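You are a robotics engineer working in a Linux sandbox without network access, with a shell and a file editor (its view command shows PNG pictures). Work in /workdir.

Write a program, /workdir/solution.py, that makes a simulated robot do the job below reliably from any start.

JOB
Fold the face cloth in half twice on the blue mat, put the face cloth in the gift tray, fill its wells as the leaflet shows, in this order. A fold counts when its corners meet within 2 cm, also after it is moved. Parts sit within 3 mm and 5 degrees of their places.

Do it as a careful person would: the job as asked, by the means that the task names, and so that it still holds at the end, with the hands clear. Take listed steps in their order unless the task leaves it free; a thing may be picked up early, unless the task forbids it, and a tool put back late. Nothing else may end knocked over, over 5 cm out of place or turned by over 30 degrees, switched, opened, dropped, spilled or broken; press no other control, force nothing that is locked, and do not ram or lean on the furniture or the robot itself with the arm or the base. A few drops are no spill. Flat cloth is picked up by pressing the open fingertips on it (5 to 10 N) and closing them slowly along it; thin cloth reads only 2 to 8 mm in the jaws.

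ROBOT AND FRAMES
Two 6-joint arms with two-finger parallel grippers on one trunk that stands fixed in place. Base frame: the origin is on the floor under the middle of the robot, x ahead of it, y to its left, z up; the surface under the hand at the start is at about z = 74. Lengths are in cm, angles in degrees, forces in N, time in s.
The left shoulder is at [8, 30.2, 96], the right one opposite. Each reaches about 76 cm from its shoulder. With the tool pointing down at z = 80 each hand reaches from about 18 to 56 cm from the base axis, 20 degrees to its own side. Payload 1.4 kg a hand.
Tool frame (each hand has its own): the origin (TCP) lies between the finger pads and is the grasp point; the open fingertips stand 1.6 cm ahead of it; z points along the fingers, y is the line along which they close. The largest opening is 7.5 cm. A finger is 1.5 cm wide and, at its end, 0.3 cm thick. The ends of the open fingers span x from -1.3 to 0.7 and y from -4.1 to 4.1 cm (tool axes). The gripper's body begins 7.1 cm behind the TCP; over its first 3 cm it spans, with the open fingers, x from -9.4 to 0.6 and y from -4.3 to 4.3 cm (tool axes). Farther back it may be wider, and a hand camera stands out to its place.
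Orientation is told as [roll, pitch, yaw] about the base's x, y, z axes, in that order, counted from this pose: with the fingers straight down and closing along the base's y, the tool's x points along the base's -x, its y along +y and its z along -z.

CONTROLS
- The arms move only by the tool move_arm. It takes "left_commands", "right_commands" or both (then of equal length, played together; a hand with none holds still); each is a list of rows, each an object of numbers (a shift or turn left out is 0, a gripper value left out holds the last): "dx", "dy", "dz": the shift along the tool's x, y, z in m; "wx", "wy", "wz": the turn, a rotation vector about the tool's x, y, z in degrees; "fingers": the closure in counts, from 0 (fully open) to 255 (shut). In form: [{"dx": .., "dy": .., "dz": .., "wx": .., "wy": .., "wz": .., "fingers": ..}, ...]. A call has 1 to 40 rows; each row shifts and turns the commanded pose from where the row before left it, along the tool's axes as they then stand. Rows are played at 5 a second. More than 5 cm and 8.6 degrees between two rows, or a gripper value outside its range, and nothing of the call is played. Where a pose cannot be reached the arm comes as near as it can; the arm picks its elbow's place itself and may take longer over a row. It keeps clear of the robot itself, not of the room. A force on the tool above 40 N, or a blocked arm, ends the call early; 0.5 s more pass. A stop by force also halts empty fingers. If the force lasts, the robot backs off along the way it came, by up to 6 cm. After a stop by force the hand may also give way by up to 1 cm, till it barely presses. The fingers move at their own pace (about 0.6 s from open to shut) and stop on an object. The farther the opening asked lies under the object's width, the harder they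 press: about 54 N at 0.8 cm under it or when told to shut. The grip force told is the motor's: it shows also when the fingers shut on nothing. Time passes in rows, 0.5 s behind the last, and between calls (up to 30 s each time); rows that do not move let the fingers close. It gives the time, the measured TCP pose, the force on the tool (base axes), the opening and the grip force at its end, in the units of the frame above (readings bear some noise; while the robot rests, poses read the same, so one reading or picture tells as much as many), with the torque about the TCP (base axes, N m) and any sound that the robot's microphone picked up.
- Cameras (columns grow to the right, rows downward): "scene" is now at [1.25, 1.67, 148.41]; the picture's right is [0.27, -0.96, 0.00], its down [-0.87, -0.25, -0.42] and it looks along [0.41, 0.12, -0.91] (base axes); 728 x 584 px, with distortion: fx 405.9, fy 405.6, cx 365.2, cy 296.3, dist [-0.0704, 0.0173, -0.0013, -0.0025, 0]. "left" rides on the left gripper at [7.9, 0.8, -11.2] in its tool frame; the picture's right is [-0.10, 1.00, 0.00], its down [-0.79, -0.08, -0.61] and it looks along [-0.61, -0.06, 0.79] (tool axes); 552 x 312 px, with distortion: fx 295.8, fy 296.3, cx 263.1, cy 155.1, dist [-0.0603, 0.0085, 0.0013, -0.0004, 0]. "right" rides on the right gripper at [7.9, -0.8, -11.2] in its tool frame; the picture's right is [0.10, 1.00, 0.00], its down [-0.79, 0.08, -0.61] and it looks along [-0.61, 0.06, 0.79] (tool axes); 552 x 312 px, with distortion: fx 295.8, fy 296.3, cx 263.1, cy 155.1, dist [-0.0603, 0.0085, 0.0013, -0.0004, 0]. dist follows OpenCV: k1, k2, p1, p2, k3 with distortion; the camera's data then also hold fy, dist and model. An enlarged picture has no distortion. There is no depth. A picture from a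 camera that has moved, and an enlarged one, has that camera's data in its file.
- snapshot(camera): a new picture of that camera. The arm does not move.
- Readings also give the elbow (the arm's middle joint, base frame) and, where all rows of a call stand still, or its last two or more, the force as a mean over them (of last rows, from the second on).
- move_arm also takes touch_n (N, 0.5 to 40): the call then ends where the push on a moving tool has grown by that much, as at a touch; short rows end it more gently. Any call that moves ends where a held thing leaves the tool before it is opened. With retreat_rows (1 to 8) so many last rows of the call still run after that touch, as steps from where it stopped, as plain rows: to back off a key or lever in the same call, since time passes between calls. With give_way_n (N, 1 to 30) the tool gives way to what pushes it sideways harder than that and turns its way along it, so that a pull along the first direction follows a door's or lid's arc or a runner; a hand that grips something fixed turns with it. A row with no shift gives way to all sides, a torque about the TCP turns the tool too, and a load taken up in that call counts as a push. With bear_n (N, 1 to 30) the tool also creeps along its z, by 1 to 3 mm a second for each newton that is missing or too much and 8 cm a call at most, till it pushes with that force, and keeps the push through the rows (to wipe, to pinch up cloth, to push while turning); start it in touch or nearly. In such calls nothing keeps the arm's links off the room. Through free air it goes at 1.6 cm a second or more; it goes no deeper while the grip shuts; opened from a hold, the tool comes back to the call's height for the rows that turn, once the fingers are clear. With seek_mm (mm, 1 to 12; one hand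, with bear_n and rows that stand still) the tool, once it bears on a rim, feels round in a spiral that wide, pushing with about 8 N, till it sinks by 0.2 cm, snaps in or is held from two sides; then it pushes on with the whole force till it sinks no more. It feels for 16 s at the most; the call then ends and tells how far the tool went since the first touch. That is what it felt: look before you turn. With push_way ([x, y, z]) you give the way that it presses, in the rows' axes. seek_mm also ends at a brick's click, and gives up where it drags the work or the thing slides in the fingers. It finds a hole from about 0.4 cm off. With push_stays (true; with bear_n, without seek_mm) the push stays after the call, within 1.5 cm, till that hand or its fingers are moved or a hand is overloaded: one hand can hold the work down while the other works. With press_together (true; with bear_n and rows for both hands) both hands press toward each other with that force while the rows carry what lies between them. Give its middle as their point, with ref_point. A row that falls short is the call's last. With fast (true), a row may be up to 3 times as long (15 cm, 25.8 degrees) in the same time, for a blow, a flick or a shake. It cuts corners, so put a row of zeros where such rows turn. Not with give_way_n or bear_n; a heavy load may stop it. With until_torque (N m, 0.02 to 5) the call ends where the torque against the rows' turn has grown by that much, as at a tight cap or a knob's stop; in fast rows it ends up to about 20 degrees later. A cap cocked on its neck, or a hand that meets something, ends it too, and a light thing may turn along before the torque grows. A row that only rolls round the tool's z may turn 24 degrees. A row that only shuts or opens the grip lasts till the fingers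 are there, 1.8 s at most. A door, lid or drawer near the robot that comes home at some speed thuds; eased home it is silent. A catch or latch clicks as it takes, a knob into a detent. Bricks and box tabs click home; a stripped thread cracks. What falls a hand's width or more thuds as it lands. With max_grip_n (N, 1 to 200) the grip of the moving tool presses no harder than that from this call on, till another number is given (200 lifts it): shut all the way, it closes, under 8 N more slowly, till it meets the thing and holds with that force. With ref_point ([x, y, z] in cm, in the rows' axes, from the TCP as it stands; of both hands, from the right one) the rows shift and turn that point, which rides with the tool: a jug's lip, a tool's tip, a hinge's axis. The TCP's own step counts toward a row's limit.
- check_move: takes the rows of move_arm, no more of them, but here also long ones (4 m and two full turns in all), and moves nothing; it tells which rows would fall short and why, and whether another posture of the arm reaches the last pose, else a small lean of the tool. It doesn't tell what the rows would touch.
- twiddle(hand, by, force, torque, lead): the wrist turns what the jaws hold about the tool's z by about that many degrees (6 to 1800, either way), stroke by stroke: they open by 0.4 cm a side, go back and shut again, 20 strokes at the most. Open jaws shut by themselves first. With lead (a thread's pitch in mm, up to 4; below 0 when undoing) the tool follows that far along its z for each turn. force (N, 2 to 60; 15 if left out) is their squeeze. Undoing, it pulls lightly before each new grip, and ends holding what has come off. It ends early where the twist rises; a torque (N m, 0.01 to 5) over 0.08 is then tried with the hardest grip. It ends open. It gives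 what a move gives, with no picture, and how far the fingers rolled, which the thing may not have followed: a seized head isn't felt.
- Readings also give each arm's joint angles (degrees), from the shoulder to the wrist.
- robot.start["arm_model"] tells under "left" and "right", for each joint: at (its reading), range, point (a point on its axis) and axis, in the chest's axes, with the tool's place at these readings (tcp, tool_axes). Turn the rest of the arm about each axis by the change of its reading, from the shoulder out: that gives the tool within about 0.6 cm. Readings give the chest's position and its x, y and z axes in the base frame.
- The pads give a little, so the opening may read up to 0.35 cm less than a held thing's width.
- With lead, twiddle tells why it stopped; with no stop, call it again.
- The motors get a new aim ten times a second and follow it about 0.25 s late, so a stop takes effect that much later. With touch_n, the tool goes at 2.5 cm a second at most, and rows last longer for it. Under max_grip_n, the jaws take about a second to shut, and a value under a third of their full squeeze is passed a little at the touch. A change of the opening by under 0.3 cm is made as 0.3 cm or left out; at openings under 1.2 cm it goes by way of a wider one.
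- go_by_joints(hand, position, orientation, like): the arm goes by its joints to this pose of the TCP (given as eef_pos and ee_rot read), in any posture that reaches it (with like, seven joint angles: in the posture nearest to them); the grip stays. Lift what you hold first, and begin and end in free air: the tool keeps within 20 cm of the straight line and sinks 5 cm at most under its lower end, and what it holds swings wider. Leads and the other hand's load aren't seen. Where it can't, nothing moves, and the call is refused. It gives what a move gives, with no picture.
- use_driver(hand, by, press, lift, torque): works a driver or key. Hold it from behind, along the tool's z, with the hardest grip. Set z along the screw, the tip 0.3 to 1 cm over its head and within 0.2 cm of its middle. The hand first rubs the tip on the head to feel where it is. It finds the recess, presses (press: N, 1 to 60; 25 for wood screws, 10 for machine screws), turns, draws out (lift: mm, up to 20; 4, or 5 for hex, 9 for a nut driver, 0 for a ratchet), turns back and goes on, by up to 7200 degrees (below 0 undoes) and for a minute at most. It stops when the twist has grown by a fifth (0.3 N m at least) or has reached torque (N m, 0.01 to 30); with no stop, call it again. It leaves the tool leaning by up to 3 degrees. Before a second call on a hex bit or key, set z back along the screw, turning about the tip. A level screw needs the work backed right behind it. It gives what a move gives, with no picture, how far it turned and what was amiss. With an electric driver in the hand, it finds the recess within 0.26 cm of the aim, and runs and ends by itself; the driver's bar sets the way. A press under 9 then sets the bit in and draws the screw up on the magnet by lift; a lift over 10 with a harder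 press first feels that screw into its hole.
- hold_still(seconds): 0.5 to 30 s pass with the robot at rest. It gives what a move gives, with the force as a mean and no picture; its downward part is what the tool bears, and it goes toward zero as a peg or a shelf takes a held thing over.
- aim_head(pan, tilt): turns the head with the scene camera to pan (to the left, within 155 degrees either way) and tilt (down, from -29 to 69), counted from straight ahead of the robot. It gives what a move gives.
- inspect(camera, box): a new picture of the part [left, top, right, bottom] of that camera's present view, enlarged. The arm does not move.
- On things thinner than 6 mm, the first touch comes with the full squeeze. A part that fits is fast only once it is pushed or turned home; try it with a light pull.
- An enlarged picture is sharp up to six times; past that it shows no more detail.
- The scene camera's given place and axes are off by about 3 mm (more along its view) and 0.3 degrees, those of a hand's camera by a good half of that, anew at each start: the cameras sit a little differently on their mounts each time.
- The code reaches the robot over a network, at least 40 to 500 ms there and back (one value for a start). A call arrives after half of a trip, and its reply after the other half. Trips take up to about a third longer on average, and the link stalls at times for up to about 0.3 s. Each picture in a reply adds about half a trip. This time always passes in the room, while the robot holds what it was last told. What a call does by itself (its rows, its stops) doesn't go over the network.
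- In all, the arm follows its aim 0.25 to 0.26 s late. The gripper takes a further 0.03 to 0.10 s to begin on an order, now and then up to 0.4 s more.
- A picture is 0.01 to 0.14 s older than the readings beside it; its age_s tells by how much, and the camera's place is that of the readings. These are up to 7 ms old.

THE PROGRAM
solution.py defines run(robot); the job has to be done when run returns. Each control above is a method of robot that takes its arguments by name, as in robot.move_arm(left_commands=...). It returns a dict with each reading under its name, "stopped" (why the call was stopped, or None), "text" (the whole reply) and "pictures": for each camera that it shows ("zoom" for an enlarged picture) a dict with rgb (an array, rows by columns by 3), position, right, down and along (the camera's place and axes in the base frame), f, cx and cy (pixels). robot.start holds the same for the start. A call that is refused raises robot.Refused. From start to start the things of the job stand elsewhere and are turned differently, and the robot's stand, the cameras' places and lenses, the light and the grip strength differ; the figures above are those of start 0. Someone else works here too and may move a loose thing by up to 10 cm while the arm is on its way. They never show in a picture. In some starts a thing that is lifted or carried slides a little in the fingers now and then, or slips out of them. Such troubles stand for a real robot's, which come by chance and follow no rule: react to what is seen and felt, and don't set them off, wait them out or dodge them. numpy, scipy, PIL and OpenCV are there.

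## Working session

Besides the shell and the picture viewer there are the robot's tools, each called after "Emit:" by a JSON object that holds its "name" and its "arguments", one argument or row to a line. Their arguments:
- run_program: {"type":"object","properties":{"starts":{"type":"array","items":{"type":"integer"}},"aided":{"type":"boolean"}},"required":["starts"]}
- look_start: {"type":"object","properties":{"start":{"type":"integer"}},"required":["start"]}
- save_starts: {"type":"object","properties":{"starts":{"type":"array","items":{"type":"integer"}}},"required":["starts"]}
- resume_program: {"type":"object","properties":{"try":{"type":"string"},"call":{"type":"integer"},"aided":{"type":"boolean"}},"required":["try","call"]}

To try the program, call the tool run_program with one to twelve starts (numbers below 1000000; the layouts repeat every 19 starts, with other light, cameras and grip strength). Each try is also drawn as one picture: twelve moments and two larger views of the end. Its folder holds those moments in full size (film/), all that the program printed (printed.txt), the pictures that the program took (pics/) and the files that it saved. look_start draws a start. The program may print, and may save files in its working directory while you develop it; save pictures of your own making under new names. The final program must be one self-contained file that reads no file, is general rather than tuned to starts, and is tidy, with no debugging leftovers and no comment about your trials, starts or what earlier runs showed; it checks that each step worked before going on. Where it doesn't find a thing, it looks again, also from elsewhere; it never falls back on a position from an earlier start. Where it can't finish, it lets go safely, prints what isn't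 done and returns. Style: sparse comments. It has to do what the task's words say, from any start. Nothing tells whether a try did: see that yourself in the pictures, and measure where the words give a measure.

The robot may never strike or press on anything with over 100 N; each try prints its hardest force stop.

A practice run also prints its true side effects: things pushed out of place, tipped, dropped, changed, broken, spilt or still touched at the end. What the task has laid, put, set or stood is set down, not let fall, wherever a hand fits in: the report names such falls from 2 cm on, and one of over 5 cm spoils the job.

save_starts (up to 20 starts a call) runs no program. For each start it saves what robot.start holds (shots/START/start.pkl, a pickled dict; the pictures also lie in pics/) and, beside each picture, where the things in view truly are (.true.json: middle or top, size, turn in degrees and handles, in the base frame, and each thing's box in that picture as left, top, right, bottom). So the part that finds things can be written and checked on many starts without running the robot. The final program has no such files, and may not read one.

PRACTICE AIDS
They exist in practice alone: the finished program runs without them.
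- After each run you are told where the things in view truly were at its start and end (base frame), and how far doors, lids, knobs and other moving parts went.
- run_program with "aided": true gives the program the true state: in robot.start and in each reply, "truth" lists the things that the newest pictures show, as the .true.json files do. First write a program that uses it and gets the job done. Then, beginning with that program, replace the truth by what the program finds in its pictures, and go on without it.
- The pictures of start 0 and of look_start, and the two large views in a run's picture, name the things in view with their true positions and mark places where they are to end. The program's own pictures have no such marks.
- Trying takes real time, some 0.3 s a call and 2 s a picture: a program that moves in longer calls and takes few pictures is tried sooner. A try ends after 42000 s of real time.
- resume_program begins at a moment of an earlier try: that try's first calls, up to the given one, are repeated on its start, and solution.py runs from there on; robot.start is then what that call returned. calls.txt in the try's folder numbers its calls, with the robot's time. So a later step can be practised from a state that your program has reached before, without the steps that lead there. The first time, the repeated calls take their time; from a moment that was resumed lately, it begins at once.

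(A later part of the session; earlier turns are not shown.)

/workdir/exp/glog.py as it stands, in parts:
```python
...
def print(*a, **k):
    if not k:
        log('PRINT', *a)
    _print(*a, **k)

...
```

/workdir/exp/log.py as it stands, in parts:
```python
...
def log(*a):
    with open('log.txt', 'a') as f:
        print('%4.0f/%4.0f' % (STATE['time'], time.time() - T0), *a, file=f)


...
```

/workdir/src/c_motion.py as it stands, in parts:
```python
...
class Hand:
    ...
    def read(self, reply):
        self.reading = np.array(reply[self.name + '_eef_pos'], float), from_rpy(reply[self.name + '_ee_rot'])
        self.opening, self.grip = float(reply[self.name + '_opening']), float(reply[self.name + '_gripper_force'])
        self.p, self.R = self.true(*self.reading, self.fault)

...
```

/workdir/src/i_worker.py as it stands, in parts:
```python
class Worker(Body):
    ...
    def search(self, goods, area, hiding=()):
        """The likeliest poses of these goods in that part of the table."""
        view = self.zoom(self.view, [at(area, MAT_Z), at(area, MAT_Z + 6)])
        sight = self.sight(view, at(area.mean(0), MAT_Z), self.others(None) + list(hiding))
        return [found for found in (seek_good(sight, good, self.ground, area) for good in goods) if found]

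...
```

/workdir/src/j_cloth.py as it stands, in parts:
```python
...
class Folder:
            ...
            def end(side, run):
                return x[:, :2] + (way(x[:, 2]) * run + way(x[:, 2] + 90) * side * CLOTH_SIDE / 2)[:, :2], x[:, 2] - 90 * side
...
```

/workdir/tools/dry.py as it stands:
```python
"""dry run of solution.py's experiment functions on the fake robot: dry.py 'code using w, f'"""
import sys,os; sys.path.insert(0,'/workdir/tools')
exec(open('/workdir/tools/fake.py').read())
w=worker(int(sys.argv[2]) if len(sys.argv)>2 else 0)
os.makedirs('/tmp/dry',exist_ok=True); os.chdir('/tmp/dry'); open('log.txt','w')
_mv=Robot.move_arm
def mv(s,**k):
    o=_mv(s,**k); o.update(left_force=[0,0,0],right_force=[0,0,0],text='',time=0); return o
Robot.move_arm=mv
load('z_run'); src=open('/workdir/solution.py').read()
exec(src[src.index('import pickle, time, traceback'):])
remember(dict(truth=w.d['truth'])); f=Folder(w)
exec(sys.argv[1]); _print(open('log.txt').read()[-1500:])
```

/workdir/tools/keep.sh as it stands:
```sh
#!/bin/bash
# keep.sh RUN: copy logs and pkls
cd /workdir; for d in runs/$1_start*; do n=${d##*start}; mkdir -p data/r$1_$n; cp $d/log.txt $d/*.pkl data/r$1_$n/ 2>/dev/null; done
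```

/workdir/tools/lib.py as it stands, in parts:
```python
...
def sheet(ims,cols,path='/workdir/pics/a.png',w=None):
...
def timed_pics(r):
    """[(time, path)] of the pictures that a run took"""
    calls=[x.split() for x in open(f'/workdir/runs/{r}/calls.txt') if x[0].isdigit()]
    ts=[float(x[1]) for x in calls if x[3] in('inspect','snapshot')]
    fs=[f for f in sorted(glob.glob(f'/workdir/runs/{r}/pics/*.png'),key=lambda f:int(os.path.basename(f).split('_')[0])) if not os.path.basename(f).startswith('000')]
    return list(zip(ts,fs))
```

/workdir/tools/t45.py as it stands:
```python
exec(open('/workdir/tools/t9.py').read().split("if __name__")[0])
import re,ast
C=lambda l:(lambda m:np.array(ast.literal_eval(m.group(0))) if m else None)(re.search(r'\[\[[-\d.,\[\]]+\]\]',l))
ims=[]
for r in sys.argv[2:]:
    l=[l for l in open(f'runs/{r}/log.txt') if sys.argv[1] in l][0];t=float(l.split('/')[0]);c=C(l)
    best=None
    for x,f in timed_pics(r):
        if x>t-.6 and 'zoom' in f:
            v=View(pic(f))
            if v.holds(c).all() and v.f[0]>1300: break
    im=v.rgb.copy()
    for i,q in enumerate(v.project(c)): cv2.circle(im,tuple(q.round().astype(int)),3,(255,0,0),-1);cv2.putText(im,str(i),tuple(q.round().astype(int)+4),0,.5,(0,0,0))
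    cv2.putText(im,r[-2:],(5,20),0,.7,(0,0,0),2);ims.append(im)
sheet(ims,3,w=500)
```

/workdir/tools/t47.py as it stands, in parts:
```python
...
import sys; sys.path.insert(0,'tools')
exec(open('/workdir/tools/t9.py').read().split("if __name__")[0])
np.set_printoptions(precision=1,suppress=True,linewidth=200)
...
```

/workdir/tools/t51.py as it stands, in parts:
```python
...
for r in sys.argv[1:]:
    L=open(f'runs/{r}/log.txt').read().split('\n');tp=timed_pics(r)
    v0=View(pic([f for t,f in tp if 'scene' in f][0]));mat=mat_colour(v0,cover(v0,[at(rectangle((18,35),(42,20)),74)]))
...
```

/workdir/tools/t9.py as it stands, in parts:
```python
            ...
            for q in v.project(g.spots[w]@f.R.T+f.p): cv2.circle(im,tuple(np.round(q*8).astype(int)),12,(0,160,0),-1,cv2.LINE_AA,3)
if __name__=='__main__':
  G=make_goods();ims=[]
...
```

Emit:
{"name": "run_program", "arguments": {
  "starts": [114,115,117,120,121,122],
  "aided": true
}}

```text
start 114: the program ran to its end; ended at 364 s after 259 calls; force stops 0; side effects: none; picture: runs/030_start114/film.png
truly, at the start (base frame, cm): face cloth middle [45.6, 27.1, 76.1], its own corners [[46.9, 34.5, 74.4], [40.1, 27.3, 74.3], [44.8, 13.0, 74.3], [54.4, 34.1, 74.4]], 34% lying open; blue mat top [57.2, 22.0, 74.0], turned 90.0 degrees; gift tray top [37.0, -9.7, 74.5], turned 95.0 degrees; gift tray middle [43.5, -9.1, 75.4], turned -85.0 degrees; bath oil bottle middle [40.7, 49.9, 78.7], turned -36.0 degrees; balm tin middle [43.1, 42.6, 75.4], turned 86.0 degrees; bath fizzer middle [44.4, 63.6, 76.5], turned 33.0 degrees; lilac soap middle [51.5, 64.0, 77.2], turned -8.0 degrees; nail brush middle [48.8, 44.1, 76.2], turned -83.0 degrees; goods board middle [40.9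, 57.4, 74.4], turned -93.0 degrees
truly, at the end (base frame, cm): face cloth middle [28.7, 11.4, 75.2], its own corners [[21.8, 6.6, 76.1], [22.0, 4.9, 74.4], [22.5, 3.9, 75.0], [21.8, 4.9, 75.8]], 27% lying open; blue mat top [57.2, 22.0, 74.0], turned 90.0 degrees; gift tray middle [43.5, -9.1, 75.4], turned -85.0 degrees; bath oil bottle middle [40.7, 49.9, 78.7], turned -36.0 degrees; balm tin middle [43.1, 42.6, 75.4], turned 86.0 degrees; bath fizzer middle [44.4, 63.6, 76.5], turned 33.0 degrees; lilac soap middle [51.5, 64.0, 77.2], turned -8.0 degrees; nail brush middle [48.8, 44.1, 76.2], turned -83.0 degrees
Trying again, as right hand out of reach, approached as far as the arm can.
Trying again, as right hand out of reach, approached as far as the arm can.
Mishap('right hand out of reach, approached as far as the arm can')

start 115: the program ran to its end; ended at 419 s after 287 calls; force stops 0; side effects: none; picture: runs/030_start115/film.png
truly, at the start (base frame, cm): face cloth middle [34.2, 17.5, 76.2], its own corners [[35.4, 25.1, 74.8], [28.9, 17.5, 74.3], [34.0, 3.3, 74.3], [42.1, 24.9, 74.4]], 33% lying open; blue mat top [52.2, 22.0, 74.0], turned 90.0 degrees; gift tray top [28.3, -13.9, 74.5], turned 93.0 degrees; gift tray middle [34.8, -13.6, 75.4], turned -87.0 degrees; bath oil bottle middle [30.8, 39.8, 77.8], turned 46.0 degrees; balm tin middle [29.3, 50.2, 76.3], turned 160.0 degrees; lilac soap middle [44.6, 64.3, 77.2], turned 126.0 degrees; nail brush middle [42.6, 43.8, 76.4], turned 56.0 degrees; goods board middle [33.0, 55.0, 74.4], turned -90.0 degrees
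truly, at the end (base frame, cm): face cloth middle [28.1, -21.7, 75.7], its own corners [[22.4, -28.0, 76.8], [21.8, -28.7, 74.8], [22.1, -28.8, 75.4], [22.4, -28.8, 76.2]], 26% lying open; blue mat top [52.2, 22.0, 74.0], turned 90.0 degrees; gift tray top [27.2, -19.5, 74.5], turned 91.0 degrees; gift tray middle [33.7, -19.4, 75.4], turned -89.0 degrees; bath oil bottle middle [30.8, 39.8, 77.8], turned 46.0 degrees; balm tin middle [29.3, 50.2, 76.3], turned 160.0 degrees; bath fizzer middle [21.6, 63.4, 76.5], turned 139.0 degrees; lilac soap middle [44.6, 64.3, 77.2], turned 126.0 degrees; nail brush middle [42.6, 43.8, 76.4], turned 56.0 degrees; goods board middle [33.0, 55.0, 74.4], turned -90.0 degrees; teal t-shirt middle [37.2, -79.0, 76.2], its own corners (two of the hem, then the upper outer ends) [[32.2, -81.3, 74.3], [37.6, -78.4, 74.2], [40.5, -85.2, 74.1], [32.8, -67.5, 74.1]], the middle of its top edge [41.8, -75.5, 74.2], 22% lying open

start 117: the program ran to its end; ended at 429 s after 267 calls; force stops 0; side effects: none; picture: runs/030_start117/film.png
truly, at the start (base frame, cm): face cloth middle [38.1, 17.6, 76.2], its own corners [[41.5, 24.7, 74.3], [33.3, 19.3, 74.3], [34.2, 3.9, 74.3], [48.1, 21.7, 74.5]], 33% lying open; blue mat top [52.2, 17.0, 74.0], turned 90.0 degrees; gift tray top [31.8, -14.4, 74.5], turned 75.0 degrees; gift tray middle [38.1, -16.1, 75.4], turned -105.0 degrees; bath oil bottle middle [28.8, 32.2, 77.8], turned -138.0 degrees; balm tin middle [24.8, 39.6, 76.0], turned 166.0 degrees; bath fizzer middle [33.1, 61.0, 76.1], turned 176.0 degrees; lilac soap middle [45.6, 55.7, 77.2], turned -45.0 degrees; nail brush middle [37.7, 32.6, 75.7], turned -44.0 degrees; goods board middle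 [33.0, 50.0, 74.4], turned -90.0 degrees
truly, at the end (base frame, cm): face cloth middle [31.9, -14.7, 75.7], its own corners [[24.7, -18.7, 76.8], [23.7, -18.6, 74.9], [23.6, -19.5, 75.5], [23.7, -20.0, 76.2]], 26% lying open; blue mat top [52.2, 17.0, 74.0], turned 90.0 degrees; gift tray top [31.8, -14.4, 74.5], turned 75.0 degrees; gift tray middle [38.1, -16.1, 75.4], turned -105.0 degrees; bath oil bottle middle [28.8, 32.2, 77.8], turned -138.0 degrees; balm tin middle [24.8, 39.6, 76.0], turned 166.0 degrees; bath fizzer middle [33.1, 61.0, 76.1], turned 176.0 degrees; lilac soap middle [45.6, 55.7, 77.2], turned -45.0 degrees; nail brush middle [37.7, 32.6, 75.7], turned -44.0 degrees; goods board middle [33.0, 50.0, 74.4], turned -90.0 degrees

start 120: the program ran to its end; ended at 409 s after 270 calls; force stops 0; side effects: none; picture: runs/030_start120/film.png
truly, at the start (base frame, cm): face cloth middle [38.9, 13.5, 76.2], its own corners [[39.0, 21.3, 74.7], [33.6, 13.0, 74.3], [41.7, -0.3, 74.3], [46.5, 21.3, 74.5]], 33% lying open; blue mat top [52.2, 12.0, 74.0], turned 90.0 degrees; gift tray top [30.9, -19.9, 74.5], turned 79.0 degrees; gift tray middle [37.2, -21.2, 75.4], turned -101.0 degrees; bath oil bottle middle [32.7, 29.2, 77.8], turned 142.0 degrees; balm tin middle [43.2, 27.7, 75.4], turned -120.0 degrees; bath fizzer middle [25.2, 49.8, 76.5], turned -57.0 degrees; lilac soap middle [39.6, 54.0, 77.2], turned -158.0 degrees; nail brush middle [43.1, 45.7, 76.6], turned 8.0 degrees; goods board middle [37.8, 46.6, 74.4], turned -83.0 degrees; gift set leaflet middle [73.3, 14.4, 87.3], turned -87.0 degrees
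truly, at the end (base frame, cm): face cloth middle [33.1, -20.5, 75.7], its own corners [[26.5, -26.2, 76.7], [26.8, -26.6, 74.8], [27.2, -27.4, 75.5], [26.2, -27.4, 75.9]], 27% lying open; blue mat top [52.2, 12.0, 74.0], turned 90.0 degrees; gift tray top [30.9, -19.9, 74.5], turned 79.0 degrees; gift tray middle [37.3, -21.2, 75.4], turned -101.0 degrees; bath oil bottle middle [32.7, 29.2, 77.8], turned 142.0 degrees; balm tin middle [43.2, 27.7, 75.4], turned -120.0 degrees; bath fizzer middle [25.2, 49.8, 76.5], turned -57.0 degrees; lilac soap middle [39.6, 54.0, 77.2], turned -158.0 degrees; nail brush middle [43.1, 45.7, 76.6], turned 8.0 degrees

start 121: the program ran to its end; ended at 406 s after 258 calls; force stops 0; side effects: none; picture: runs/030_start121/film.png
truly, at the start (base frame, cm): face cloth middle [35.1, 10.2, 76.2], its own corners [[35.1, 17.6, 74.3], [30.1, 9.0, 74.3], [39.6, -3.3, 74.3], [41.7, 18.8, 74.4]], 33% lying open; blue mat top [52.2, 17.0, 74.0], turned 90.0 degrees; gift tray top [29.7, -16.2, 74.5], turned 91.0 degrees; gift tray middle [36.2, -16.1, 75.4], turned -89.0 degrees; bath oil bottle middle [37.0, 46.6, 78.7], turned 50.0 degrees; balm tin middle [39.7, 32.8, 75.4], turned -127.0 degrees; bath fizzer middle [46.6, 59.9, 76.1], turned 124.0 degrees; lilac soap middle [38.8, 58.1, 77.2], turned -35.0 degrees; nail brush middle [29.2, 39.3, 76.4], turned 116.0 degrees; goods board middle [35.3, 49.9, 74.4], turned -94.0 degrees
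truly, at the end (base frame, cm): face cloth middle [32.1, -18.1, 75.8], its own corners [[27.5, -25.2, 77.5], [27.6, -25.5, 74.8], [28.1, -25.4, 76.3], [27.6, -25.9, 77.3]], 25% lying open; blue mat top [52.2, 17.0, 74.0], turned 90.0 degrees; gift tray top [29.7, -16.2, 74.5], turned 91.0 degrees; gift tray middle [36.2, -16.1, 75.4], turned -89.0 degrees; bath oil bottle middle [37.0, 46.6, 78.7], turned 50.0 degrees; balm tin middle [39.7, 32.8, 75.4], turned -127.0 degrees; bath fizzer middle [46.6, 59.9, 76.1], turned 124.0 degrees; lilac soap middle [38.8, 58.1, 77.2], turned -35.0 degrees; nail brush middle [29.2, 39.3, 76.4], turned 116.0 degrees; goods board middle [35.3, 49.9, 74.4], turned -94.0 degrees

start 122: the program ran to its end; ended at 434 s after 262 calls; force stops 0; side effects: none; picture: runs/030_start122/film.png
truly, at the start (base frame, cm): face cloth middle [34.2, 9.8, 76.2], its own corners [[36.8, 16.9, 74.8], [28.9, 10.5, 74.3], [31.7, -4.2, 74.3], [43.5, 15.4, 74.4]], 33% lying open; blue mat top [52.2, 12.0, 74.0], turned 90.0 degrees; gift tray top [32.2, -21.6, 74.5], turned 91.0 degrees; gift tray middle [38.7, -21.5, 75.4], turned -89.0 degrees; bath oil bottle middle [42.5, 29.4, 77.8], turned 71.0 degrees; balm tin middle [32.7, 27.6, 75.4], turned 137.0 degrees; bath fizzer middle [20.2, 55.8, 76.2], turned -132.0 degrees; lilac soap middle [43.4, 55.9, 77.0], turned -76.0 degrees; nail brush middle [24.9, 33.7, 76.3], turned -118.0 degrees; goods board middle [34.1, 45.4, 74.4], turned -91.0 degrees
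truly, at the end (base frame, cm): face cloth middle [33.0, -22.2, 75.8], its own corners [[27.6, -29.2, 76.6], [27.5, -29.4, 74.8], [27.9, -29.2, 75.4], [28.1, -30.5, 76.0]], 26% lying open; blue mat top [52.2, 12.0, 74.0], turned 90.0 degrees; gift tray top [32.2, -21.6, 74.5], turned 91.0 degrees; gift tray middle [38.7, -21.5, 75.4], turned -89.0 degrees; bath oil bottle middle [42.5, 29.4, 77.8], turned 71.0 degrees; balm tin middle [32.7, 27.6, 75.4], turned 137.0 degrees; bath fizzer middle [20.2, 55.8, 76.2], turned -132.0 degrees; lilac soap middle [43.4, 55.9, 77.0], turned -76.0 degrees; nail brush middle [24.9, 33.7, 76.3], turned -118.0 degrees
```

```bash
cd /workdir; tools/keep.sh 030; for n in 114 115 117 120 121 122; do echo "--- $n"; grep '== fold\|== to_tray\|NUDGE one\|NUDGE tray\|OPENED\|DRAGGED\|BEFORE' data/r030_$n/log.txt | sed 's#^ *[0-9]*/ *[0-9]* ##; s/\[\[.*\]\]//; s/| held.*|/|/; s/NUDGE //; s/( /(/g; s/  */ /g; s/0\./\./g' ; done
```

```text
--- 114
== fold_once o.53 t75.8 1 2-1(.9 -.9) 3-0(-.9 -1.0) max 1.3
one-1 h.7 F17 v(-.2 -.0) 1(-.1 -.0) 2(-.2 -.0) 3(.0 .0) 0(.0 .0) | 2-1(.8 -.9) 3-0(-.9 -1.0) max 1.3
one-1 h.6 F17 v(-.2 .0) 1(-.2 -.1) 2(-.2 -.2) 3(.1 -.1) 0(.1 -.1) | 2-1(.8 -1.0) 3-0(-.9 -1.0) max 1.3
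one+1 h.3 F1 v(.4 -.1) 1(-.0 .1) 2(-.1 .1) 3(.2 .1) 0(.2 .1) | 2-1(.7 -1.0) 3-0(-.9 -1.0) max 1.3
one+1 h.3 F2 v(.4 -.2) 1(.0 .0) 2(.0 .0) 3(.1 -.1) 0(.1 -.1) | 2-1(.7 -1.0) 3-0(-.9 -1.0) max 1.3
== fold_twice o.27 t77.9 1 1-0(-.3 -1.9) 2-1(.6 -1.0) 3-0(-.6 -1.8) 3-2(-.9 1.1) max 2.9
BEFORE 1-0(.2 -1.8) 2-1(.6 -1.0) 3-0(.0 -1.7) 3-2(-.8 1.1) max 2.9
BEFORE 1-0(.2 -1.8) 2-1(.6 -1.0) 3-0(.0 -1.7) 3-2(-.8 1.1) max 2.9
BEFORE 1-0(.2 -1.7) 2-1(.5 -1.0) 3-0(.0 -1.7) 3-2(-.7 1.0) max 2.8
--- 115
== fold_once o.52 t75.9 1 2-1(.8 -.7) 3-0(-.9 -1.3) max 1.6
one-1 h.8 F16 v(-.0 -.3) 1(-.1 -.3) 2(-.2 -.3) 3(.0 -.2) 0(.0 -.2) | 2-1(.7 -.7) 3-0(-1.0 -1.2) max 1.6
one-1 h.7 F15 v(-.0 -.1) 1(-.1 -.0) 2(-.1 -.1) 3(-.1 -.0) 0(.0 -.1) | 2-1(.7 -.8) 3-0(-1.1 -1.1) max 1.6
one+1 h.5 F-1 v(.6 .1) 1(.0 .0) 2(-.1 -.0) 3(.5 .0) 0(.5 .1) | 2-1(.6 -.8) 3-0(-1.1 -1.2) max 1.6
one+1 h.5 F3 v(.6 .1) 1(-.0 .1) 2(-.0 .1) 3(.3 .1) 0(.3 .0) | 2-1(.6 -.8) 3-0(-1.1 -1.1) max 1.6
== fold_twice o.26 t77.2 1 1-0(-1.1 -.6) 2-1(.2 -.8) 3-0(-.7 -1.5) 3-2(.1 -.2) max 1.7
BEFORE 1-0(-.9 -.4) 2-1(.2 -.8) 3-0(-.6 -1.3) 3-2(.1 -.1) max 1.4
OPENED 1-0(-.8 -.7) 2-1(.5 -.4) 3-0(-.3 -1.3) 3-2(-.0 -.2) max 1.3
DRAGGED 1-0(-.8 -.7) 2-1(.5 -.4) 3-0(-.2 -1.3) 3-2(.1 -.2) max 1.3
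== to_tray o.25 t77.4 1 1-0(-.6 -.9) 2-1(.4 -.4) 3-0(-.1 -1.4) 3-2(.1 -.1) max 1.4
tray h1.4 F8 v(.1 -1.1) 1(.3 -1.2) 2(.3 -1.2) 3(.4 -1.3) 0(.2 -1.2) | 1-0(-.5 -.9) 2-1(.4 -.4) 3-0(.1 -1.5) 3-2(.2 -.2) max 1.5
tray h1.4 F4 v(-.0 -.8) 1(-.0 -.7) 2(.1 -.7) 3(.1 -.7) 0(-.0 -.7) | 1-0(-.5 -.9) 2-1(.5 -.4) 3-0(.2 -1.5) 3-2(.2 -.2) max 1.5
tray h1.4 F5 v(.2 -.8) 1(.2 -.5) 2(-.0 -.2) 3(.1 -.0) 0(.3 -.7) | 1-0(-.6 -.7) 2-1(.3 -.1) 3-0(-.0 -.8) 3-2(.3 -.0) max .9
--- 117
== fold_once o.51 t75.8 1 2-1(.7 -1.3) 3-0(-1.3 -1.2) max 1.8
one+1 h.7 F1 v(.9 .2) 1(.0 .0) 2(.0 .0) 3(.0 .0) 0(.0 .0) | 2-1(.7 -1.3) 3-0(-1.3 -1.2) max 1.8
one+1 h.7 F2 v(.9 .1) 1(.0 .0) 2(.0 .0) 3(.0 .0) 0(.0 .0) | 2-1(.7 -1.3) 3-0(-1.3 -1.2) max 1.8
one+1 h.6 F1 v(.8 .1) 1(.0 .0) 2(.0 .0) 3(.0 .0) 0(.0 .0) | 2-1(.7 -1.3) 3-0(-1.3 -1.2) max 1.8
one+1 h.6 F1 v(1.0 .1) 1(.0 .0) 2(.0 .0) 3(-.0 .1) 0(.0 .0) | 2-1(.7 -1.3) 3-0(-1.3 -1.1) max 1.7
== fold_twice o.26 t79.5 1 1-0(-2.1 .4) 2-1(.4 -1.2) 3-0(-.8 -1.8) 3-2(.9 -1.0) max 2.6
BEFORE 1-0(-2.0 .6) 2-1(.4 -1.1) 3-0(-.7 -1.4) 3-2(.8 -1.0) max 2.4
OPENED 1-0(-1.0 -.2) 2-1(.0 -.9) 3-0(-.7 -1.6) 3-2(.2 -.6) max 1.8
DRAGGED 1-0(-1.0 -.2) 2-1(.1 -1.0) 3-0(-.6 -1.7) 3-2(.3 -.4) max 1.8
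== to_tray o.26 t77.6 1 1-0(-1.0 -.2) 2-1(.0 -.9) 3-0(-.6 -1.6) 3-2(.3 -.4) max 1.7
tray h1.9 F1 v(-.6 -.3) 1(-.3 -.1) 2(-.3 -.1) 3(-.3 -.1) 0(-.4 -.1) | 1-0(-.9 -.2) 2-1(.0 -.9) 3-0(-.5 -1.6) 3-2(.3 -.4) max 1.7
tray h1.9 F2 v(-.3 -.2) 1(.0 .0) 2(.0 .0) 3(.0 .0) 0(.0 .0) | 1-0(-.9 -.2) 2-1(.0 -.9) 3-0(-.5 -1.6) 3-2(.3 -.4) max 1.7
tray h1.8 F1 v(-.3 -.3) 1(-.3 -.2) 2(-.2 -.1) 3(-.3 -.2) 0(-.1 -.2) | 1-0(-1.0 -.2) 2-1(.1 -.9) 3-0(-.6 -1.5) 3-2(.2 -.5) max 1.6
--- 120
== fold_once o.50 t75.9 1 2-1(.6 -.8) 3-0(-.7 -.8) max 1.1
one+1 h.4 F15 v(-.0 -.1) 1(.0 .0) 2(.0 .0) 3(.0 .0) 0(.0 .0) | 2-1(.6 -.8) 3-0(-.7 -.8) max 1.1
one+1 h.4 F15 v(-.1 -.2) 1(.0 .0) 2(.0 .0) 3(.0 .0) 0(.0 -.1) | 2-1(.6 -.8) 3-0(-.7 -.7) max 1.0
one+1 h.4 F16 v(.0 -.1) 1(.0 .0) 2(.0 .0) 3(.0 .0) 0(.0 .0) | 2-1(.6 -.8) 3-0(-.7 -.7) max 1.0
one+1 h.4 F15 v(-.0 -.1) 1(.0 .0) 2(.0 .0) 3(.1 .0) 0(.0 .0) | 2-1(.6 -.8) 3-0(-.6 -.7) max 1.0
== fold_twice o.26 t77.1 1 1-0(-.3 -.3) 2-1(.2 -.9) 3-0(-.6 -1.1) 3-2(-.5 .1) max 1.3
BEFORE 1-0(-.1 -.5) 2-1(.2 -.8) 3-0(-.4 -1.2) 3-2(-.5 .1) max 1.3
OPENED 1-0(.2 -.4) 2-1(.5 -.7) 3-0(-.4 -1.1) 3-2(-1.0 .0) max 1.3
DRAGGED 1-0(.2 -.4) 2-1(.5 -.7) 3-0(-.4 -1.1) 3-2(-1.0 .0) max 1.3
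== to_tray o.27 t77.5 1 1-0(.4 -.5) 2-1(.5 -.7) 3-0(-.2 -1.3) 3-2(-1.0 .0) max 1.5
tray h.9 F16 v(1.0 -.4) 1(1.7 -.7) 2(1.7 -.7) 3(1.8 -.8) 0(1.6 -.8) | 1-0(.5 -.4) 2-1(.5 -.7) 3-0(.0 -1.2) 3-2(-.9 -.1) max 1.5
tray h1.0 F10 v(.6 -.3) 1(1.0 -.3) 2(1.1 -.3) 3(1.0 -.3) 0(1.1 -.3) | 1-0(.4 -.4) 2-1(.5 -.7) 3-0(-.1 -1.2) 3-2(-1.0 -.1) max 1.5
tray h.9 F14 v(.3 -.3) 1(.4 -.0) 2(.4 -.0) 3(.4 -.1) 0(.4 -.1) | 1-0(.4 -.3) 2-1(.5 -.7) 3-0(-.1 -1.2) 3-2(-1.0 -.2) max 1.4
--- 121
== fold_once o.52 t75.9 1 2-1(.5 -.6) 3-0(-.7 -.7) max 1.0
one-1 h.6 F6 v(.1 -.3) 1(-.0 -.3) 2(-.1 -.4) 3(-.1 -.2) 0(-.1 -.3) | 2-1(.4 -.7) 3-0(-.7 -.6) max .9
one+1 h.5 F2 v(.2 -.7) 1(.0 .0) 2(.0 .0) 3(.1 -.3) 0(-.0 -.2) | 2-1(.4 -.7) 3-0(-.6 -.7) max .9
one-1 h.6 F1 v(.2 -.3) 1(.2 -.3) 2(.2 -.3) 3(.0 .0) 0(.0 .0) | 2-1(.4 -.7) 3-0(-.6 -.7) max .9
one-1 h.5 F1 v(.2 -.3) 1(.3 -.2) 2(.3 -.2) 3(-.1 -.2) 0(-.1 -.2) | 2-1(.4 -.7) 3-0(-.6 -.7) max .9
== fold_twice o.27 t76.9 1 1-0(-.1 -.5) 2-1(.1 -.8) 3-0(-.3 -1.4) 3-2(-.2 -.1) max 1.4
BEFORE 1-0(.1 -.5) 2-1(-.1 -.8) 3-0(-.2 -1.4) 3-2(-.2 -.1) max 1.4
OPENED 1-0(.4 -1.1) 2-1(.2 -.5) 3-0(-.3 -1.1) 3-2(-.9 .5) max 1.7
DRAGGED 1-0(.3 -1.0) 2-1(.3 -.4) 3-0(-.3 -1.0) 3-2(-.9 .4) max 1.5
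== to_tray o.25 t77.5 1 1-0(.5 -1.1) 2-1(.3 -.4) 3-0(-.2 -1.1) 3-2(-1.0 .4) max 1.7
tray h1.3 F1 v(1.3 -1.1) 1(1.5 -1.2) 2(1.6 -1.3) 3(1.7 -1.4) 0(1.4 -1.3) | 1-0(.6 -1.0) 2-1(.4 -.5) 3-0(.1 -1.2) 3-2(-.9 .3) max 1.8
tray h1.4 F1 v(1.1 -1.1) 1(1.1 -1.0) 2(1.0 -.6) 3(1.2 -.9) 0(1.2 -1.2) | 1-0(.5 -.8) 2-1(.3 -.1) 3-0(.1 -.9) 3-2(-.7 .0) max 1.2
tray h1.3 F2 v(1.1 -.8) 1(.6 -.1) 2(.8 .1) 3(1.0 -.4) 0(1.0 -.6) | 1-0(.1 -.3) 2-1(.5 .1) 3-0(.1 -.7) 3-2(-.5 -.5) max .7
--- 122
== fold_once o.51 t76.1 1 2-1(.7 .1) 3-0(-.5 -.8) max .9
one-1 h.8 F13 v(.1 -1.1) 1(-.0 -1.6) 2(-.4 -1.6) 3(-.3 -1.3) 0(-.2 -1.4) | 2-1(.3 .1) 3-0(-.6 -.7) max .9
one-1 h.8 F9 v(.4 -.9) 1(.2 -1.1) 2(.2 -1.0) 3(-.3 -1.1) 0(-.4 -1.1) | 2-1(.3 .2) 3-0(-.5 -.7) max .9
one-1 h.8 F12 v(.4 -.9) 1(.2 -1.2) 2(.2 -1.3) 3(-.4 -1.3) 0(-.4 -1.2) | 2-1(.3 .1) 3-0(-.5 -.8) max .9
one-1 h.8 F9 v(.3 -.8) 1(.3 -1.0) 2(.2 -1.0) 3(-.3 -1.0) 0(-.3 -1.0) | 2-1(.2 .1) 3-0(-.5 -.8) max .9
== fold_twice o.27 t77.3 1 1-0(-.4 -.2) 2-1(.0 .1) 3-0(-.3 -1.6) 3-2(.1 -1.5) max 1.6
BEFORE 1-0(-.1 -.1) 2-1(.0 .0) 3-0(.1 -.9) 3-2(.2 -.8) max .9
OPENED 1-0(-.4 -.2) 2-1(.4 .2) 3-0(-.0 -1.3) 3-2(-.0 -1.3) max 1.3
DRAGGED 1-0(-.4 -.2) 2-1(.4 .2) 3-0(-.0 -1.3) 3-2(-.0 -1.3) max 1.3
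== to_tray o.26 t77.6 1 1-0(-.2 -.3) 2-1(.3 .2) 3-0(.2 -1.4) 3-2(.1 -1.3) max 1.4
tray h1.9 F1 v(.5 -.4) 1(.3 -.3) 2(.4 -.4) 3(.4 -.4) 0(.3 -.4) | 1-0(-.2 -.2) 2-1(.4 .1) 3-0(.3 -1.4) 3-2(.1 -1.3) max 1.4
tray h1.8 F2 v(.5 -.2) 1(.6 -.3) 2(.6 -.2) 3(.6 -.3) 0(.5 -.3) | 1-0(-.1 -.2) 2-1(.4 .2) 3-0(.4 -1.4) 3-2(.1 -1.4) max 1.5
tray h1.9 F2 v(.4 -.2) 1(.3 -.2) 2(.3 -.2) 3(.4 -.1) 0(.3 -.2) | 1-0(-.1 -.2) 2-1(.4 .2) 3-0(.5 -1.3) 3-2(.2 -1.3) max 1.4
```

```bash
cd /workdir; python3 tools/t45.py '== fold_twice' 030_start114 030_start115 030_start117 030_start120 030_start121 030_start122; cp pics/a.png pics/b.png; cat tools/t27.py; for n in 114 117 122; do echo "--- $n"; grep 'NUDGE [nfm]' data/r030_$n/log.txt | sed 's#^ *[0-9]*/ *[0-9]* ##; s/| held.*//; s/NUDGE //; s/( /(/g; s/  */ /g; s/0\./\./g' ; done;  grep -A3 'out of reach' data/r030_114/log.txt | cut -c1-250 | head -8
```

```text
import sys;sys.path.insert(0,'/workdir/tools')
from lib import *
import numpy as np
ims=[]
for r in sys.argv[2:]:
    fs=sorted(glob.glob('/workdir/runs/%s/pics/*.png'%r))
    ims+=[Image.open(fs[int(k)]).convert('RGB') for k in sys.argv[1].split(',')]
sheet(ims,min(len(ims),int(os.environ.get('C',3))),w=int(os.environ.get('W',400)))
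--- 114
near h1.3 F13 v(.0 -.5) 1(-.2 -1.7) 2(-.1 -1.6) 3(-.1 -1.6) 0(-.5 -1.7) 
near h1.3 F14 v(-.1 .3) 1(-.1 1.0) 2(-.2 .9) 3(-.2 .9) 0(-.1 .9) 
near h1.2 F14 v(.6 -.2) 1(1.1 -.7) 2(1.2 -.7) 3(1.2 -.8) 0(.8 -.7) 
near h1.2 F13 v(-.6 -.0) 1(-1.7 -.2) 2(-1.8 -.2) 3(-1.8 -.1) 0(-1.8 -.2) 
far h1.2 F12 v(.1 -.6) 1(-.6 -.2) 2(-.6 -.2) 3(-.5 -.2) 0(-.4 -.2) 
far h1.2 F15 v(-.1 1.0) 1(.4 .4) 2(.5 .5) 3(.4 .4) 0(.3 .4) 
mid h1.3 F10 v(-.2 .4) 1(.1 .6) 2(-.0 .5) 3(-.0 .6) 0(-.0 .6) 
mid h1.2 F13 v(.2 -.5) 1(-.6 -1.3) 2(-.5 -1.2) 3(-.5 -1.3) 0(-.5 -1.3) 
mid h1.3 F11 v(-.8 .3) 1(-.9 .1) 2(-.9 -.0) 3(-1.0 .1) 0(-1.0 .1) 
mid h1.2 F13 v(.5 -.2) 1(.7 .2) 2(.7 .2) 3(.8 .2) 0(.8 .2) 
--- 117
near h1.9 F3 v(.1 -1.1) 1(.3 -.8) 2(.3 -.8) 3(.3 -.7) 0(.2 -1.0) 
near h1.8 F2 v(.0 1.3) 1(.1 1.2) 2(-.0 1.2) 3(-.0 1.2) 0(-.0 1.1) 
near h1.8 F2 v(1.1 -.1) 1(.9 -.3) 2(1.0 -.3) 3(1.0 -.3) 0(.9 -.2) 
near h1.7 F-0 v(-1.2 .1) 1(-1.2 .2) 2(-1.2 .2) 3(-1.2 .2) 0(-1.1 .1) 
far h1.8 F0 v(.0 -1.1) 1(-.3 -.2) 2(-.4 -.2) 3(-.5 -.3) 0(-.4 -.4) 
far h1.8 F1 v(.1 1.2) 1(.1 -.1) 2(.1 .0) 3(.1 .0) 0(.1 .1) 
mid h2.0 F3 v(-.1 1.0) 1(.2 .5) 2(.2 .4) 3(.2 .5) 0(.2 .5) 
mid h2.0 F3 v(-.0 -1.2) 1(-.3 -.9) 2(-.3 -.9) 3(-.2 -.9) 0(-.3 -.9) 
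mid h1.8 F4 v(-1.2 .0) 1(-1.4 .1) 2(-1.4 .1) 3(-1.5 .0) 0(-1.4 .0) 
mid h1.8 F3 v(1.0 -.0) 1(.8 -.2) 2(.9 -.1) 3(.9 -.1) 0(.9 -.1) 
--- 122
near h1.8 F1 v(.0 -1.4) 1(.3 -1.4) 2(.3 -1.4) 3(.6 -.5) 0(.1 -1.2) 
near h1.8 F1 v(.0 1.1) 1(-.2 1.0) 2(-.2 1.0) 3(-.5 .2) 0(-.2 .8) 
near h2.0 F2 v(1.3 -.0) 1(1.2 -.2) 2(1.2 -.2) 3(1.2 -.1) 0(1.2 -.2) 
near h1.8 F2 v(-1.3 .0) 1(-1.1 .1) 2(-1.1 .1) 3(-1.0 .1) 0(-1.2 .1) 
far h1.9 F2 v(.2 -1.1) 1(.0 -.5) 2(.0 -.5) 3(.0 .0) 0(.0 -.5) 
far h1.9 F2 v(-.1 1.0) 1(.2 .3) 2(.2 .3) 3(.3 -.0) 0(.2 .3) 
mid h1.8 F2 v(-.0 1.0) 1(.1 .8) 2(.1 .8) 3(-.1 .4) 0(-.0 .7) 
mid h2.0 F2 v(.0 -1.2) 1(-.0 -1.1) 2(-.0 -1.1) 3(.1 -.4) 0(-.0 -1.0) 
mid h1.8 F1 v(-1.1 .0) 1(-.8 -.0) 2(-.8 -.0) 3(-.6 -.1) 0(-.7 -.0) 
mid h1.9 F1 v(1.0 -.1) 1(.6 .1) 2(.6 .0) 3(.5 .0) 0(.6 .0) 
 326/2099 TEXT time: 326.1 | left_eef_pos: [-1.51, 61.87, 99.92] | left_ee_rot: [1.0, -0.4, 103.3] | left_force: [0.6, 0.0, 0.2] | left_ft_torque: [0.02, 0.0, 0.01] | left_opening: 4.29 | left_gripper_force: 0.0 | left_joint angles: [-102.8, 22.3, 0.
 326/2099 PRINT Trying again, as right hand out of reach, approached as far as the arm can.
 326/2099 > back_off
 327/2103    1r  r[24.5  8.4 79.3] e[ 0  0 -2] Fz-0 o3.97 [[21.7,6.7,76.1],[21.9,4.9,74.4],[22.5,3.9,75.0],[21.7,5.0,75.7]] o0.27 t77.1
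 328/2107    4r  r[24.4  8.2 85.5] e[-1 -1 -5] Fz-1 o3.97 [[21.7,6.7,76.1],[21.9,4.9,74.4],[22.5,3.9,75.0],[21.7,5.0,75.7]] o0.27 t77.1
--
 344/2158 TEXT time: 344.4 | left_eef_pos: [-1.51, 61.87, 99.92] | left_ee_rot: [1.0, -0.4, 103.3] | left_force: [0.6, 0.2, 0.0] | left_ft_torque: [0.02, 0.01, -0.01] | left_opening: 4.29 | left_gripper_force: 0.0 | left_joint angles: [-102.8, 22.3, 
 344/2158 PRINT Trying again, as right hand out of reach, approached as far as the arm can.
```

View /workdir/pics/b.png

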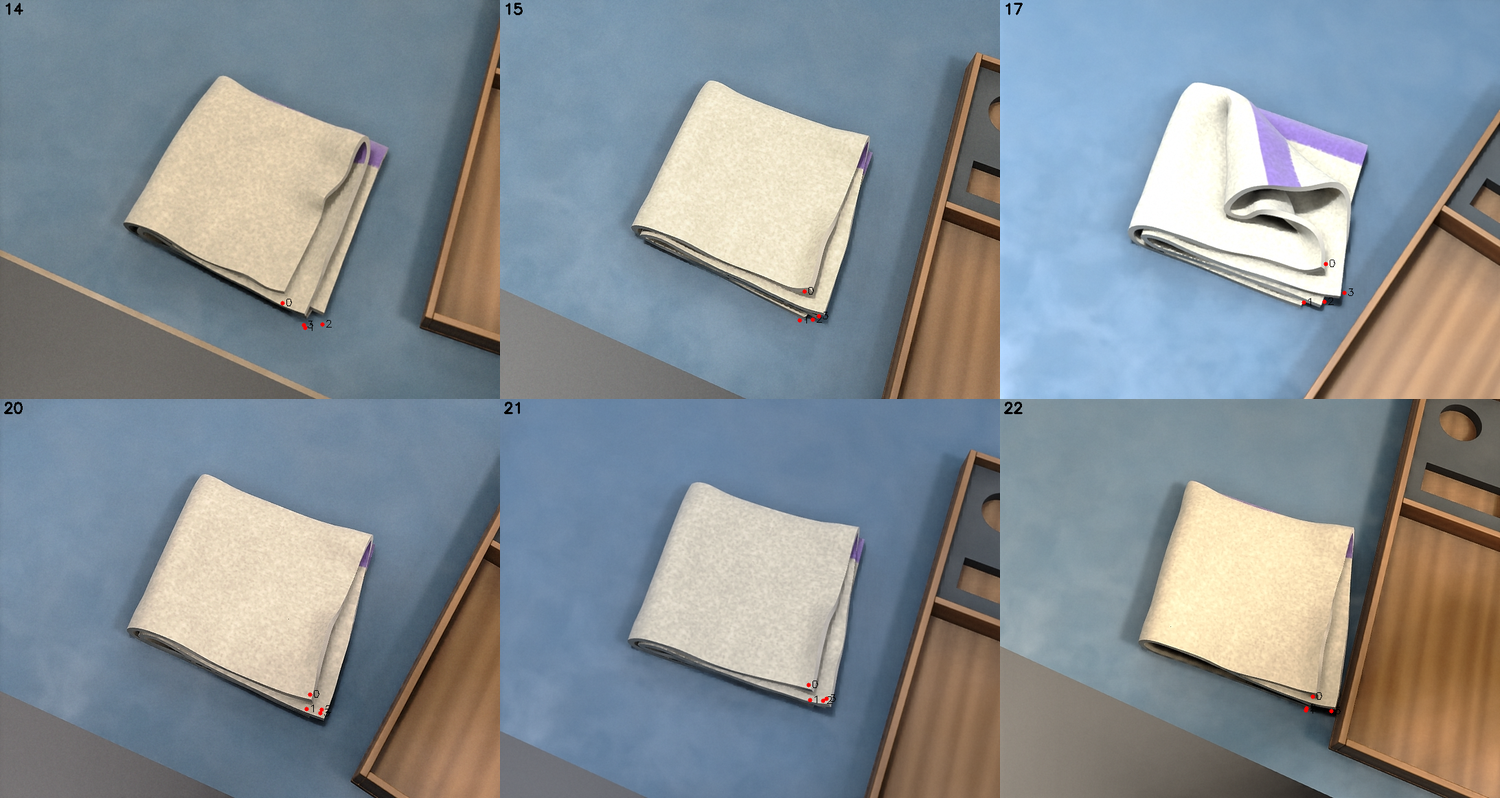

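```bash
cd /workdir
cat > tools/t52.py <<'EOF'
"""fold 2, stage by stage, in the frame of the standing corner 1 (true frame; hand shifted by the scene offset)"""
import sys,re,ast,numpy as np
np.set_printoptions(precision=1,suppress=True,linewidth=200)
C=lambda l:(lambda m:np.array(ast.literal_eval(m.group(0))) if m else None)(re.search(r'\[\[[-\d.,\[\]]+\]\]',l))
N=lambda l:np.array([[float(x) for x in p.split()] for p in re.findall(r'\[([-\d. ]+)\]',l)])
H=lambda l:np.array([float(x) for x in re.search(r' [lr]\[([-\d. ]+)\] e',l)[1].split()])
for run in sys.argv[1:]:
    L=open(f'{run}/log.txt').read().split('\n')
    try: i=[k for k,l in enumerate(L) if '== fold_once' in l][0];j=[k for k,l in enumerate(L) if '== fold_twice' in l][0]
    except IndexError: continue
    side=int(re.search(r't7\d\.\d (-?1) ',L[i]).group(1));order=[1,2,3,0] if side>0 else [0,3,2,1]
    k=max(k for k in range(i) if '< laid_corners' in L[k]);seen=N(L[k]);true=C(L[k-2])[[1,0],:2];off=np.r_[(seen-true).mean(0),0]
    k=max(k for k in range(i,j) if 'max_grip' in L[k])
    c=C(L[k-2])[order];e=(c[0]-c[3])[:2];e/=np.linalg.norm(e);M=np.array([np.array([-e[1],e[0],0])*side,[*e,0],[0,0,1]]);o=np.r_[c[0,:2],74]
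    T=lambda p:(np.array(p)-o)@M.T
    S=lambda l:T(H(l)-off-[0,0,1.6]);K=lambda l:T(C(l)[order])
    k2=min(k for k in range(k,j) if ' o4.' in L[k]);c=T(c);f=lambda v:'('+' '.join('%.1f'%x for x in v).replace('0.','.')+')'
    op=re.search(r' o([\d.]+) ',L[k])[1];end=K(L[j]);held=K(L[k2-1]);top=re.search(r't(7\d\.\d)',L[j])[1]
    print(run[7:].replace('_',' '),side,L[k].split('[')[0][-1],'m%.1f a%.1f z%.1f'%(S(L[k-1])[1]+2.35-c[3,1],S(L[k-1])[0],S(L[k-1])[2]),'d',f((c[2]-c[3])[:2]),op,'sh%.1f'%K(L[k])[0,1],'pin0',f(K(L[k])[3]-S(L[k])),'pin3',f(K(L[k])[2]-S(L[k])),
      'rel',f(S(L[k2-1])-held[0]*[1,1,0]),'h0',f(held[3]-S(L[k2-1])),'END 0',f((end[3]-end[0])[:2]),'3',f((end[2]-end[0])[:2]),top)
EOF
python3 tools/t52.py data/r027_* data/r028_* data/r029_* data/r030_* 2>&1 | cut -c1-200
```

```text
28 69 1 l m4.1 a2.8 z0.2 d (-.8 1.0) 0.43 sh-0.2 pin0 (-2.0 -.9 2.1) pin3 (-2.7 -.6 3.1) rel (4.0 -2.4 2.6) h0 (-8.7 -13.2 -2.3) END 0 (-4.7 -15.6) 3 (1.5 2.0) 77.8
28 70 1 l m4.0 a2.3 z-0.2 d (-1.5 1.3) 0.84 sh-0.4 pin0 (-1.9 -1.1 .8) pin3 (-3.3 -.0 3.5) rel (3.9 -2.1 3.1) h0 (-1.8 -1.5 .6) END 0 (2.3 .5) 3 (1.0 1.7) 77.2
28 71 1 l m3.9 a3.2 z0.0 d (-.6 1.0) 0.78 sh0.1 pin0 (-3.5 -.9 .8) pin3 (-3.5 .5 3.6) rel (4.5 -2.7 3.0) h0 (-3.4 -1.1 .5) END 0 (1.2 -.2) 3 (.8 1.3) 77.5
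28 73 1 l m4.1 a2.9 z0.2 d (-.8 .5) 0.90 sh0.0 pin0 (-2.0 -1.7 1.1) pin3 (-2.6 -1.7 2.4) rel (3.3 -2.9 3.0) h0 (-2.5 -1.9 .4) END 0 (.1 -.7) 3 (-.6 .8) 77.2
28 74 1 l m4.1 a2.9 z0.7 d (-.7 1.2) 0.69 sh-0.4 pin0 (-2.0 -2.5 -.2) pin3 (-2.7 -2.0 1.2) rel (3.8 -2.6 3.0) h0 (-2.7 -3.1 .5) END 0 (.4 2.5) 3 (-.1 3.2) 77.0
28 75 1 l m3.9 a2.9 z-0.2 d (-1.1 .8) 0.78 sh-0.2 pin0 (-1.9 -1.9 .8) pin3 (-3.1 -.7 4.1) rel (4.1 -2.7 2.8) h0 (-2.3 -1.8 1.0) END 0 (1.3 -.2) 3 (.3 1.6) 77.3
28 76 1 l m3.9 a2.7 z0.1 d (-1.1 1.2) 1.06 sh-0.6 pin0 (-2.6 -.8 .8) pin3 (-2.9 -1.1 2.9) rel (3.9 -1.9 3.0) h0 (-2.7 -1.2 .3) END 0 (1.5 1.5) 3 (.6 2.9) 77.2
28 77 1 l m3.9 a2.8 z0.0 d (-.9 .7) 1.02 sh-0.1 pin0 (-2.5 -1.2 .9) pin3 (-2.6 -1.6 2.6) rel (3.8 -2.5 2.9) h0 (-2.3 -1.4 .9) END 0 (1.2 -.3) 3 (.6 1.6) 77.2
28 78 1 l m4.0 a3.4 z0.0 d (-.9 1.1) 0.75 sh0.0 pin0 (-2.8 -2.0 1.3) pin3 (-3.6 -.9 3.9) rel (4.2 -2.6 3.0) h0 (-2.9 -2.2 1.8) END 0 (.4 .1) 3 (-.4 1.5) 77.2
28 79 1 l m3.8 a2.4 z-0.4 d (-1.3 1.0) 0.78 sh0.0 pin0 (-2.0 -.9 1.1) pin3 (-3.1 -.0 3.7) rel (3.6 -2.3 2.9) h0 (-1.7 -1.0 .8) END 0 (2.1 .9) 3 (1.1 2.1) 77.0
29 88 1 l m3.0 a3.6 z0.3 d (-.8 1.4) 0.77 sh0.0 pin0 (-2.5 -1.4 -.1) pin3 (-4.2 -.9 2.0) rel (4.0 -2.3 3.1) h0 (-1.9 -1.3 2.2) END 0 (1.4 -1.4) 3 (-.1 .8) 78.5
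29 89 1 l m3.6 a1.9 z0.0 d (-2.2 .9) 0.63 sh0.0 pin0 (-1.6 .1 1.0) pin3 (-2.8 -1.8 1.0) rel (3.2 -3.0 2.8) h0 (-1.5 -.1 .6) END 0 (2.2 -.9) 3 (.1 1.4) 79.2
29 90 1 l m3.5 a3.3 z-0.1 d (-1.0 1.4) 0.70 sh-0.1 pin0 (-2.3 -1.4 .6) pin3 (-3.4 1.0 3.5) rel (3.8 -2.4 2.9) h0 (-2.5 -1.7 .7) END 0 (.9 .2) 3 (-.1 1.3) 77.3
29 91 1 l m3.5 a3.5 z0.0 d (-.7 1.4) 0.76 sh-0.1 pin0 (-2.2 -2.5 .1) pin3 (-3.5 -1.2 2.9) rel (3.6 -2.2 2.9) h0 (-2.6 -2.7 1.0) END 0 (-.1 -.0) 3 (-.6 1.0) 76.8
29 97 1 l m3.5 a3.7 z0.0 d (-.7 1.2) 0.76 sh0.0 pin0 (-2.8 -2.1 1.0) pin3 (-3.7 -1.0 3.0) rel (3.9 -2.1 2.9) h0 (-2.9 -2.4 1.5) END 0 (.3 .2) 3 (-.6 1.2) 77.2
29 99 1 l m3.6 a3.5 z0.0 d (-1.1 1.5) 0.76 sh0.0 pin0 (-2.0 -.3 2.7) pin3 (-3.6 .6 3.5) rel (4.1 -2.7 2.9) h0 (-2.6 -.4 2.2) END 0 (-.4 -1.6) 3 (-.8 -.6) 77.1
30 114 1 l m3.4 a3.5 z0.1 d (-.8 1.1) 1.01 sh-0.1 pin0 (-2.4 .4 2.5) pin3 (-3.3 .8 3.7) rel (4.2 -2.7 3.0) h0 (-3.1 -.2 1.4) END 0 (.3 -1.9) 3 (-.3 -.1) 77.9
30 115 1 l m3.4 a2.8 z0.0 d (-1.0 1.2) 0.76 sh-0.1 pin0 (-2.2 -1.2 .5) pin3 (-2.9 .6 3.5) rel (3.7 -3.1 3.2) h0 (-2.6 -1.3 .5) END 0 (1.1 -.6) 3 (.4 1.0) 77.2
30 117 1 l m3.2 a2.3 z-0.2 d (-1.3 1.1) 0.61 sh-0.2 pin0 (-1.9 -.0 1.5) pin3 (-2.8 .3 2.8) rel (3.0 -2.4 3.1) h0 (-1.5 -.3 1.2) END 0 (2.1 .4) 3 (1.3 2.2) 79.5
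30 120 1 l m3.4 a3.3 z0.2 d (-.6 .7) 0.77 sh0.0 pin0 (-2.4 -2.0 1.1) pin3 (-3.3 -.4 3.4) rel (3.8 -2.9 3.2) h0 (-2.6 -2.1 1.7) END 0 (.3 -.3) 3 (-.3 .8) 77.1
30 121 1 l m3.1 a3.1 z-0.2 d (-.6 .7) 0.74 sh0.0 pin0 (-2.4 -1.1 .6) pin3 (-2.7 -1.3 2.3) rel (3.3 -3.2 3.1) h0 (-2.7 -1.2 .6) END 0 (.1 -.5) 3 (-.2 .9) 76.9
30 122 1 r m3.8 a3.3 z1.1 d (-.5 .8) 0.83 sh-0.3 pin0 (-3.3 -1.4 -.2) pin3 (-3.2 -1.7 1.2) rel (4.1 -2.4 3.0) h0 (-3.4 -2.0 .3) END 0 (.4 -.2) 3 (.1 1.4) 77.3
```

```bash
cd /workdir; cat > tools/t53.py <<'EOF'
"""hand pictures taken at the n-th 'sighted' before a log mark"""
exec(open('/workdir/tools/t9.py').read().split("if __name__")[0])
ims=[]
for r in sys.argv[3:]:
    L=open(f'runs/{r}/log.txt').read().split('\n');j=[k for k,l in enumerate(L) if sys.argv[1] in l][0]
    t=float([l for l in L[:j] if 'sighted' in l][int(sys.argv[2])].split('/')[0])
    f=min((x for x in timed_pics(r) if 'left' in x[1] or 'right' in x[1]),key=lambda x:abs(x[0]-t))[1]
    im=np.array(Image.open(f).convert('RGB'))[:,60:470].copy();cv2.putText(im,r[9:],(5,20),0,.7,(255,0,0),2);ims.append(im)
sheet(ims,4,w=375)
EOF
python3 tools/t53.py '== fold_twice' -1 029_start{88,89,90,91,97,99} 030_start{114,115,117,120,121,122}
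```

```text
(no output)
```

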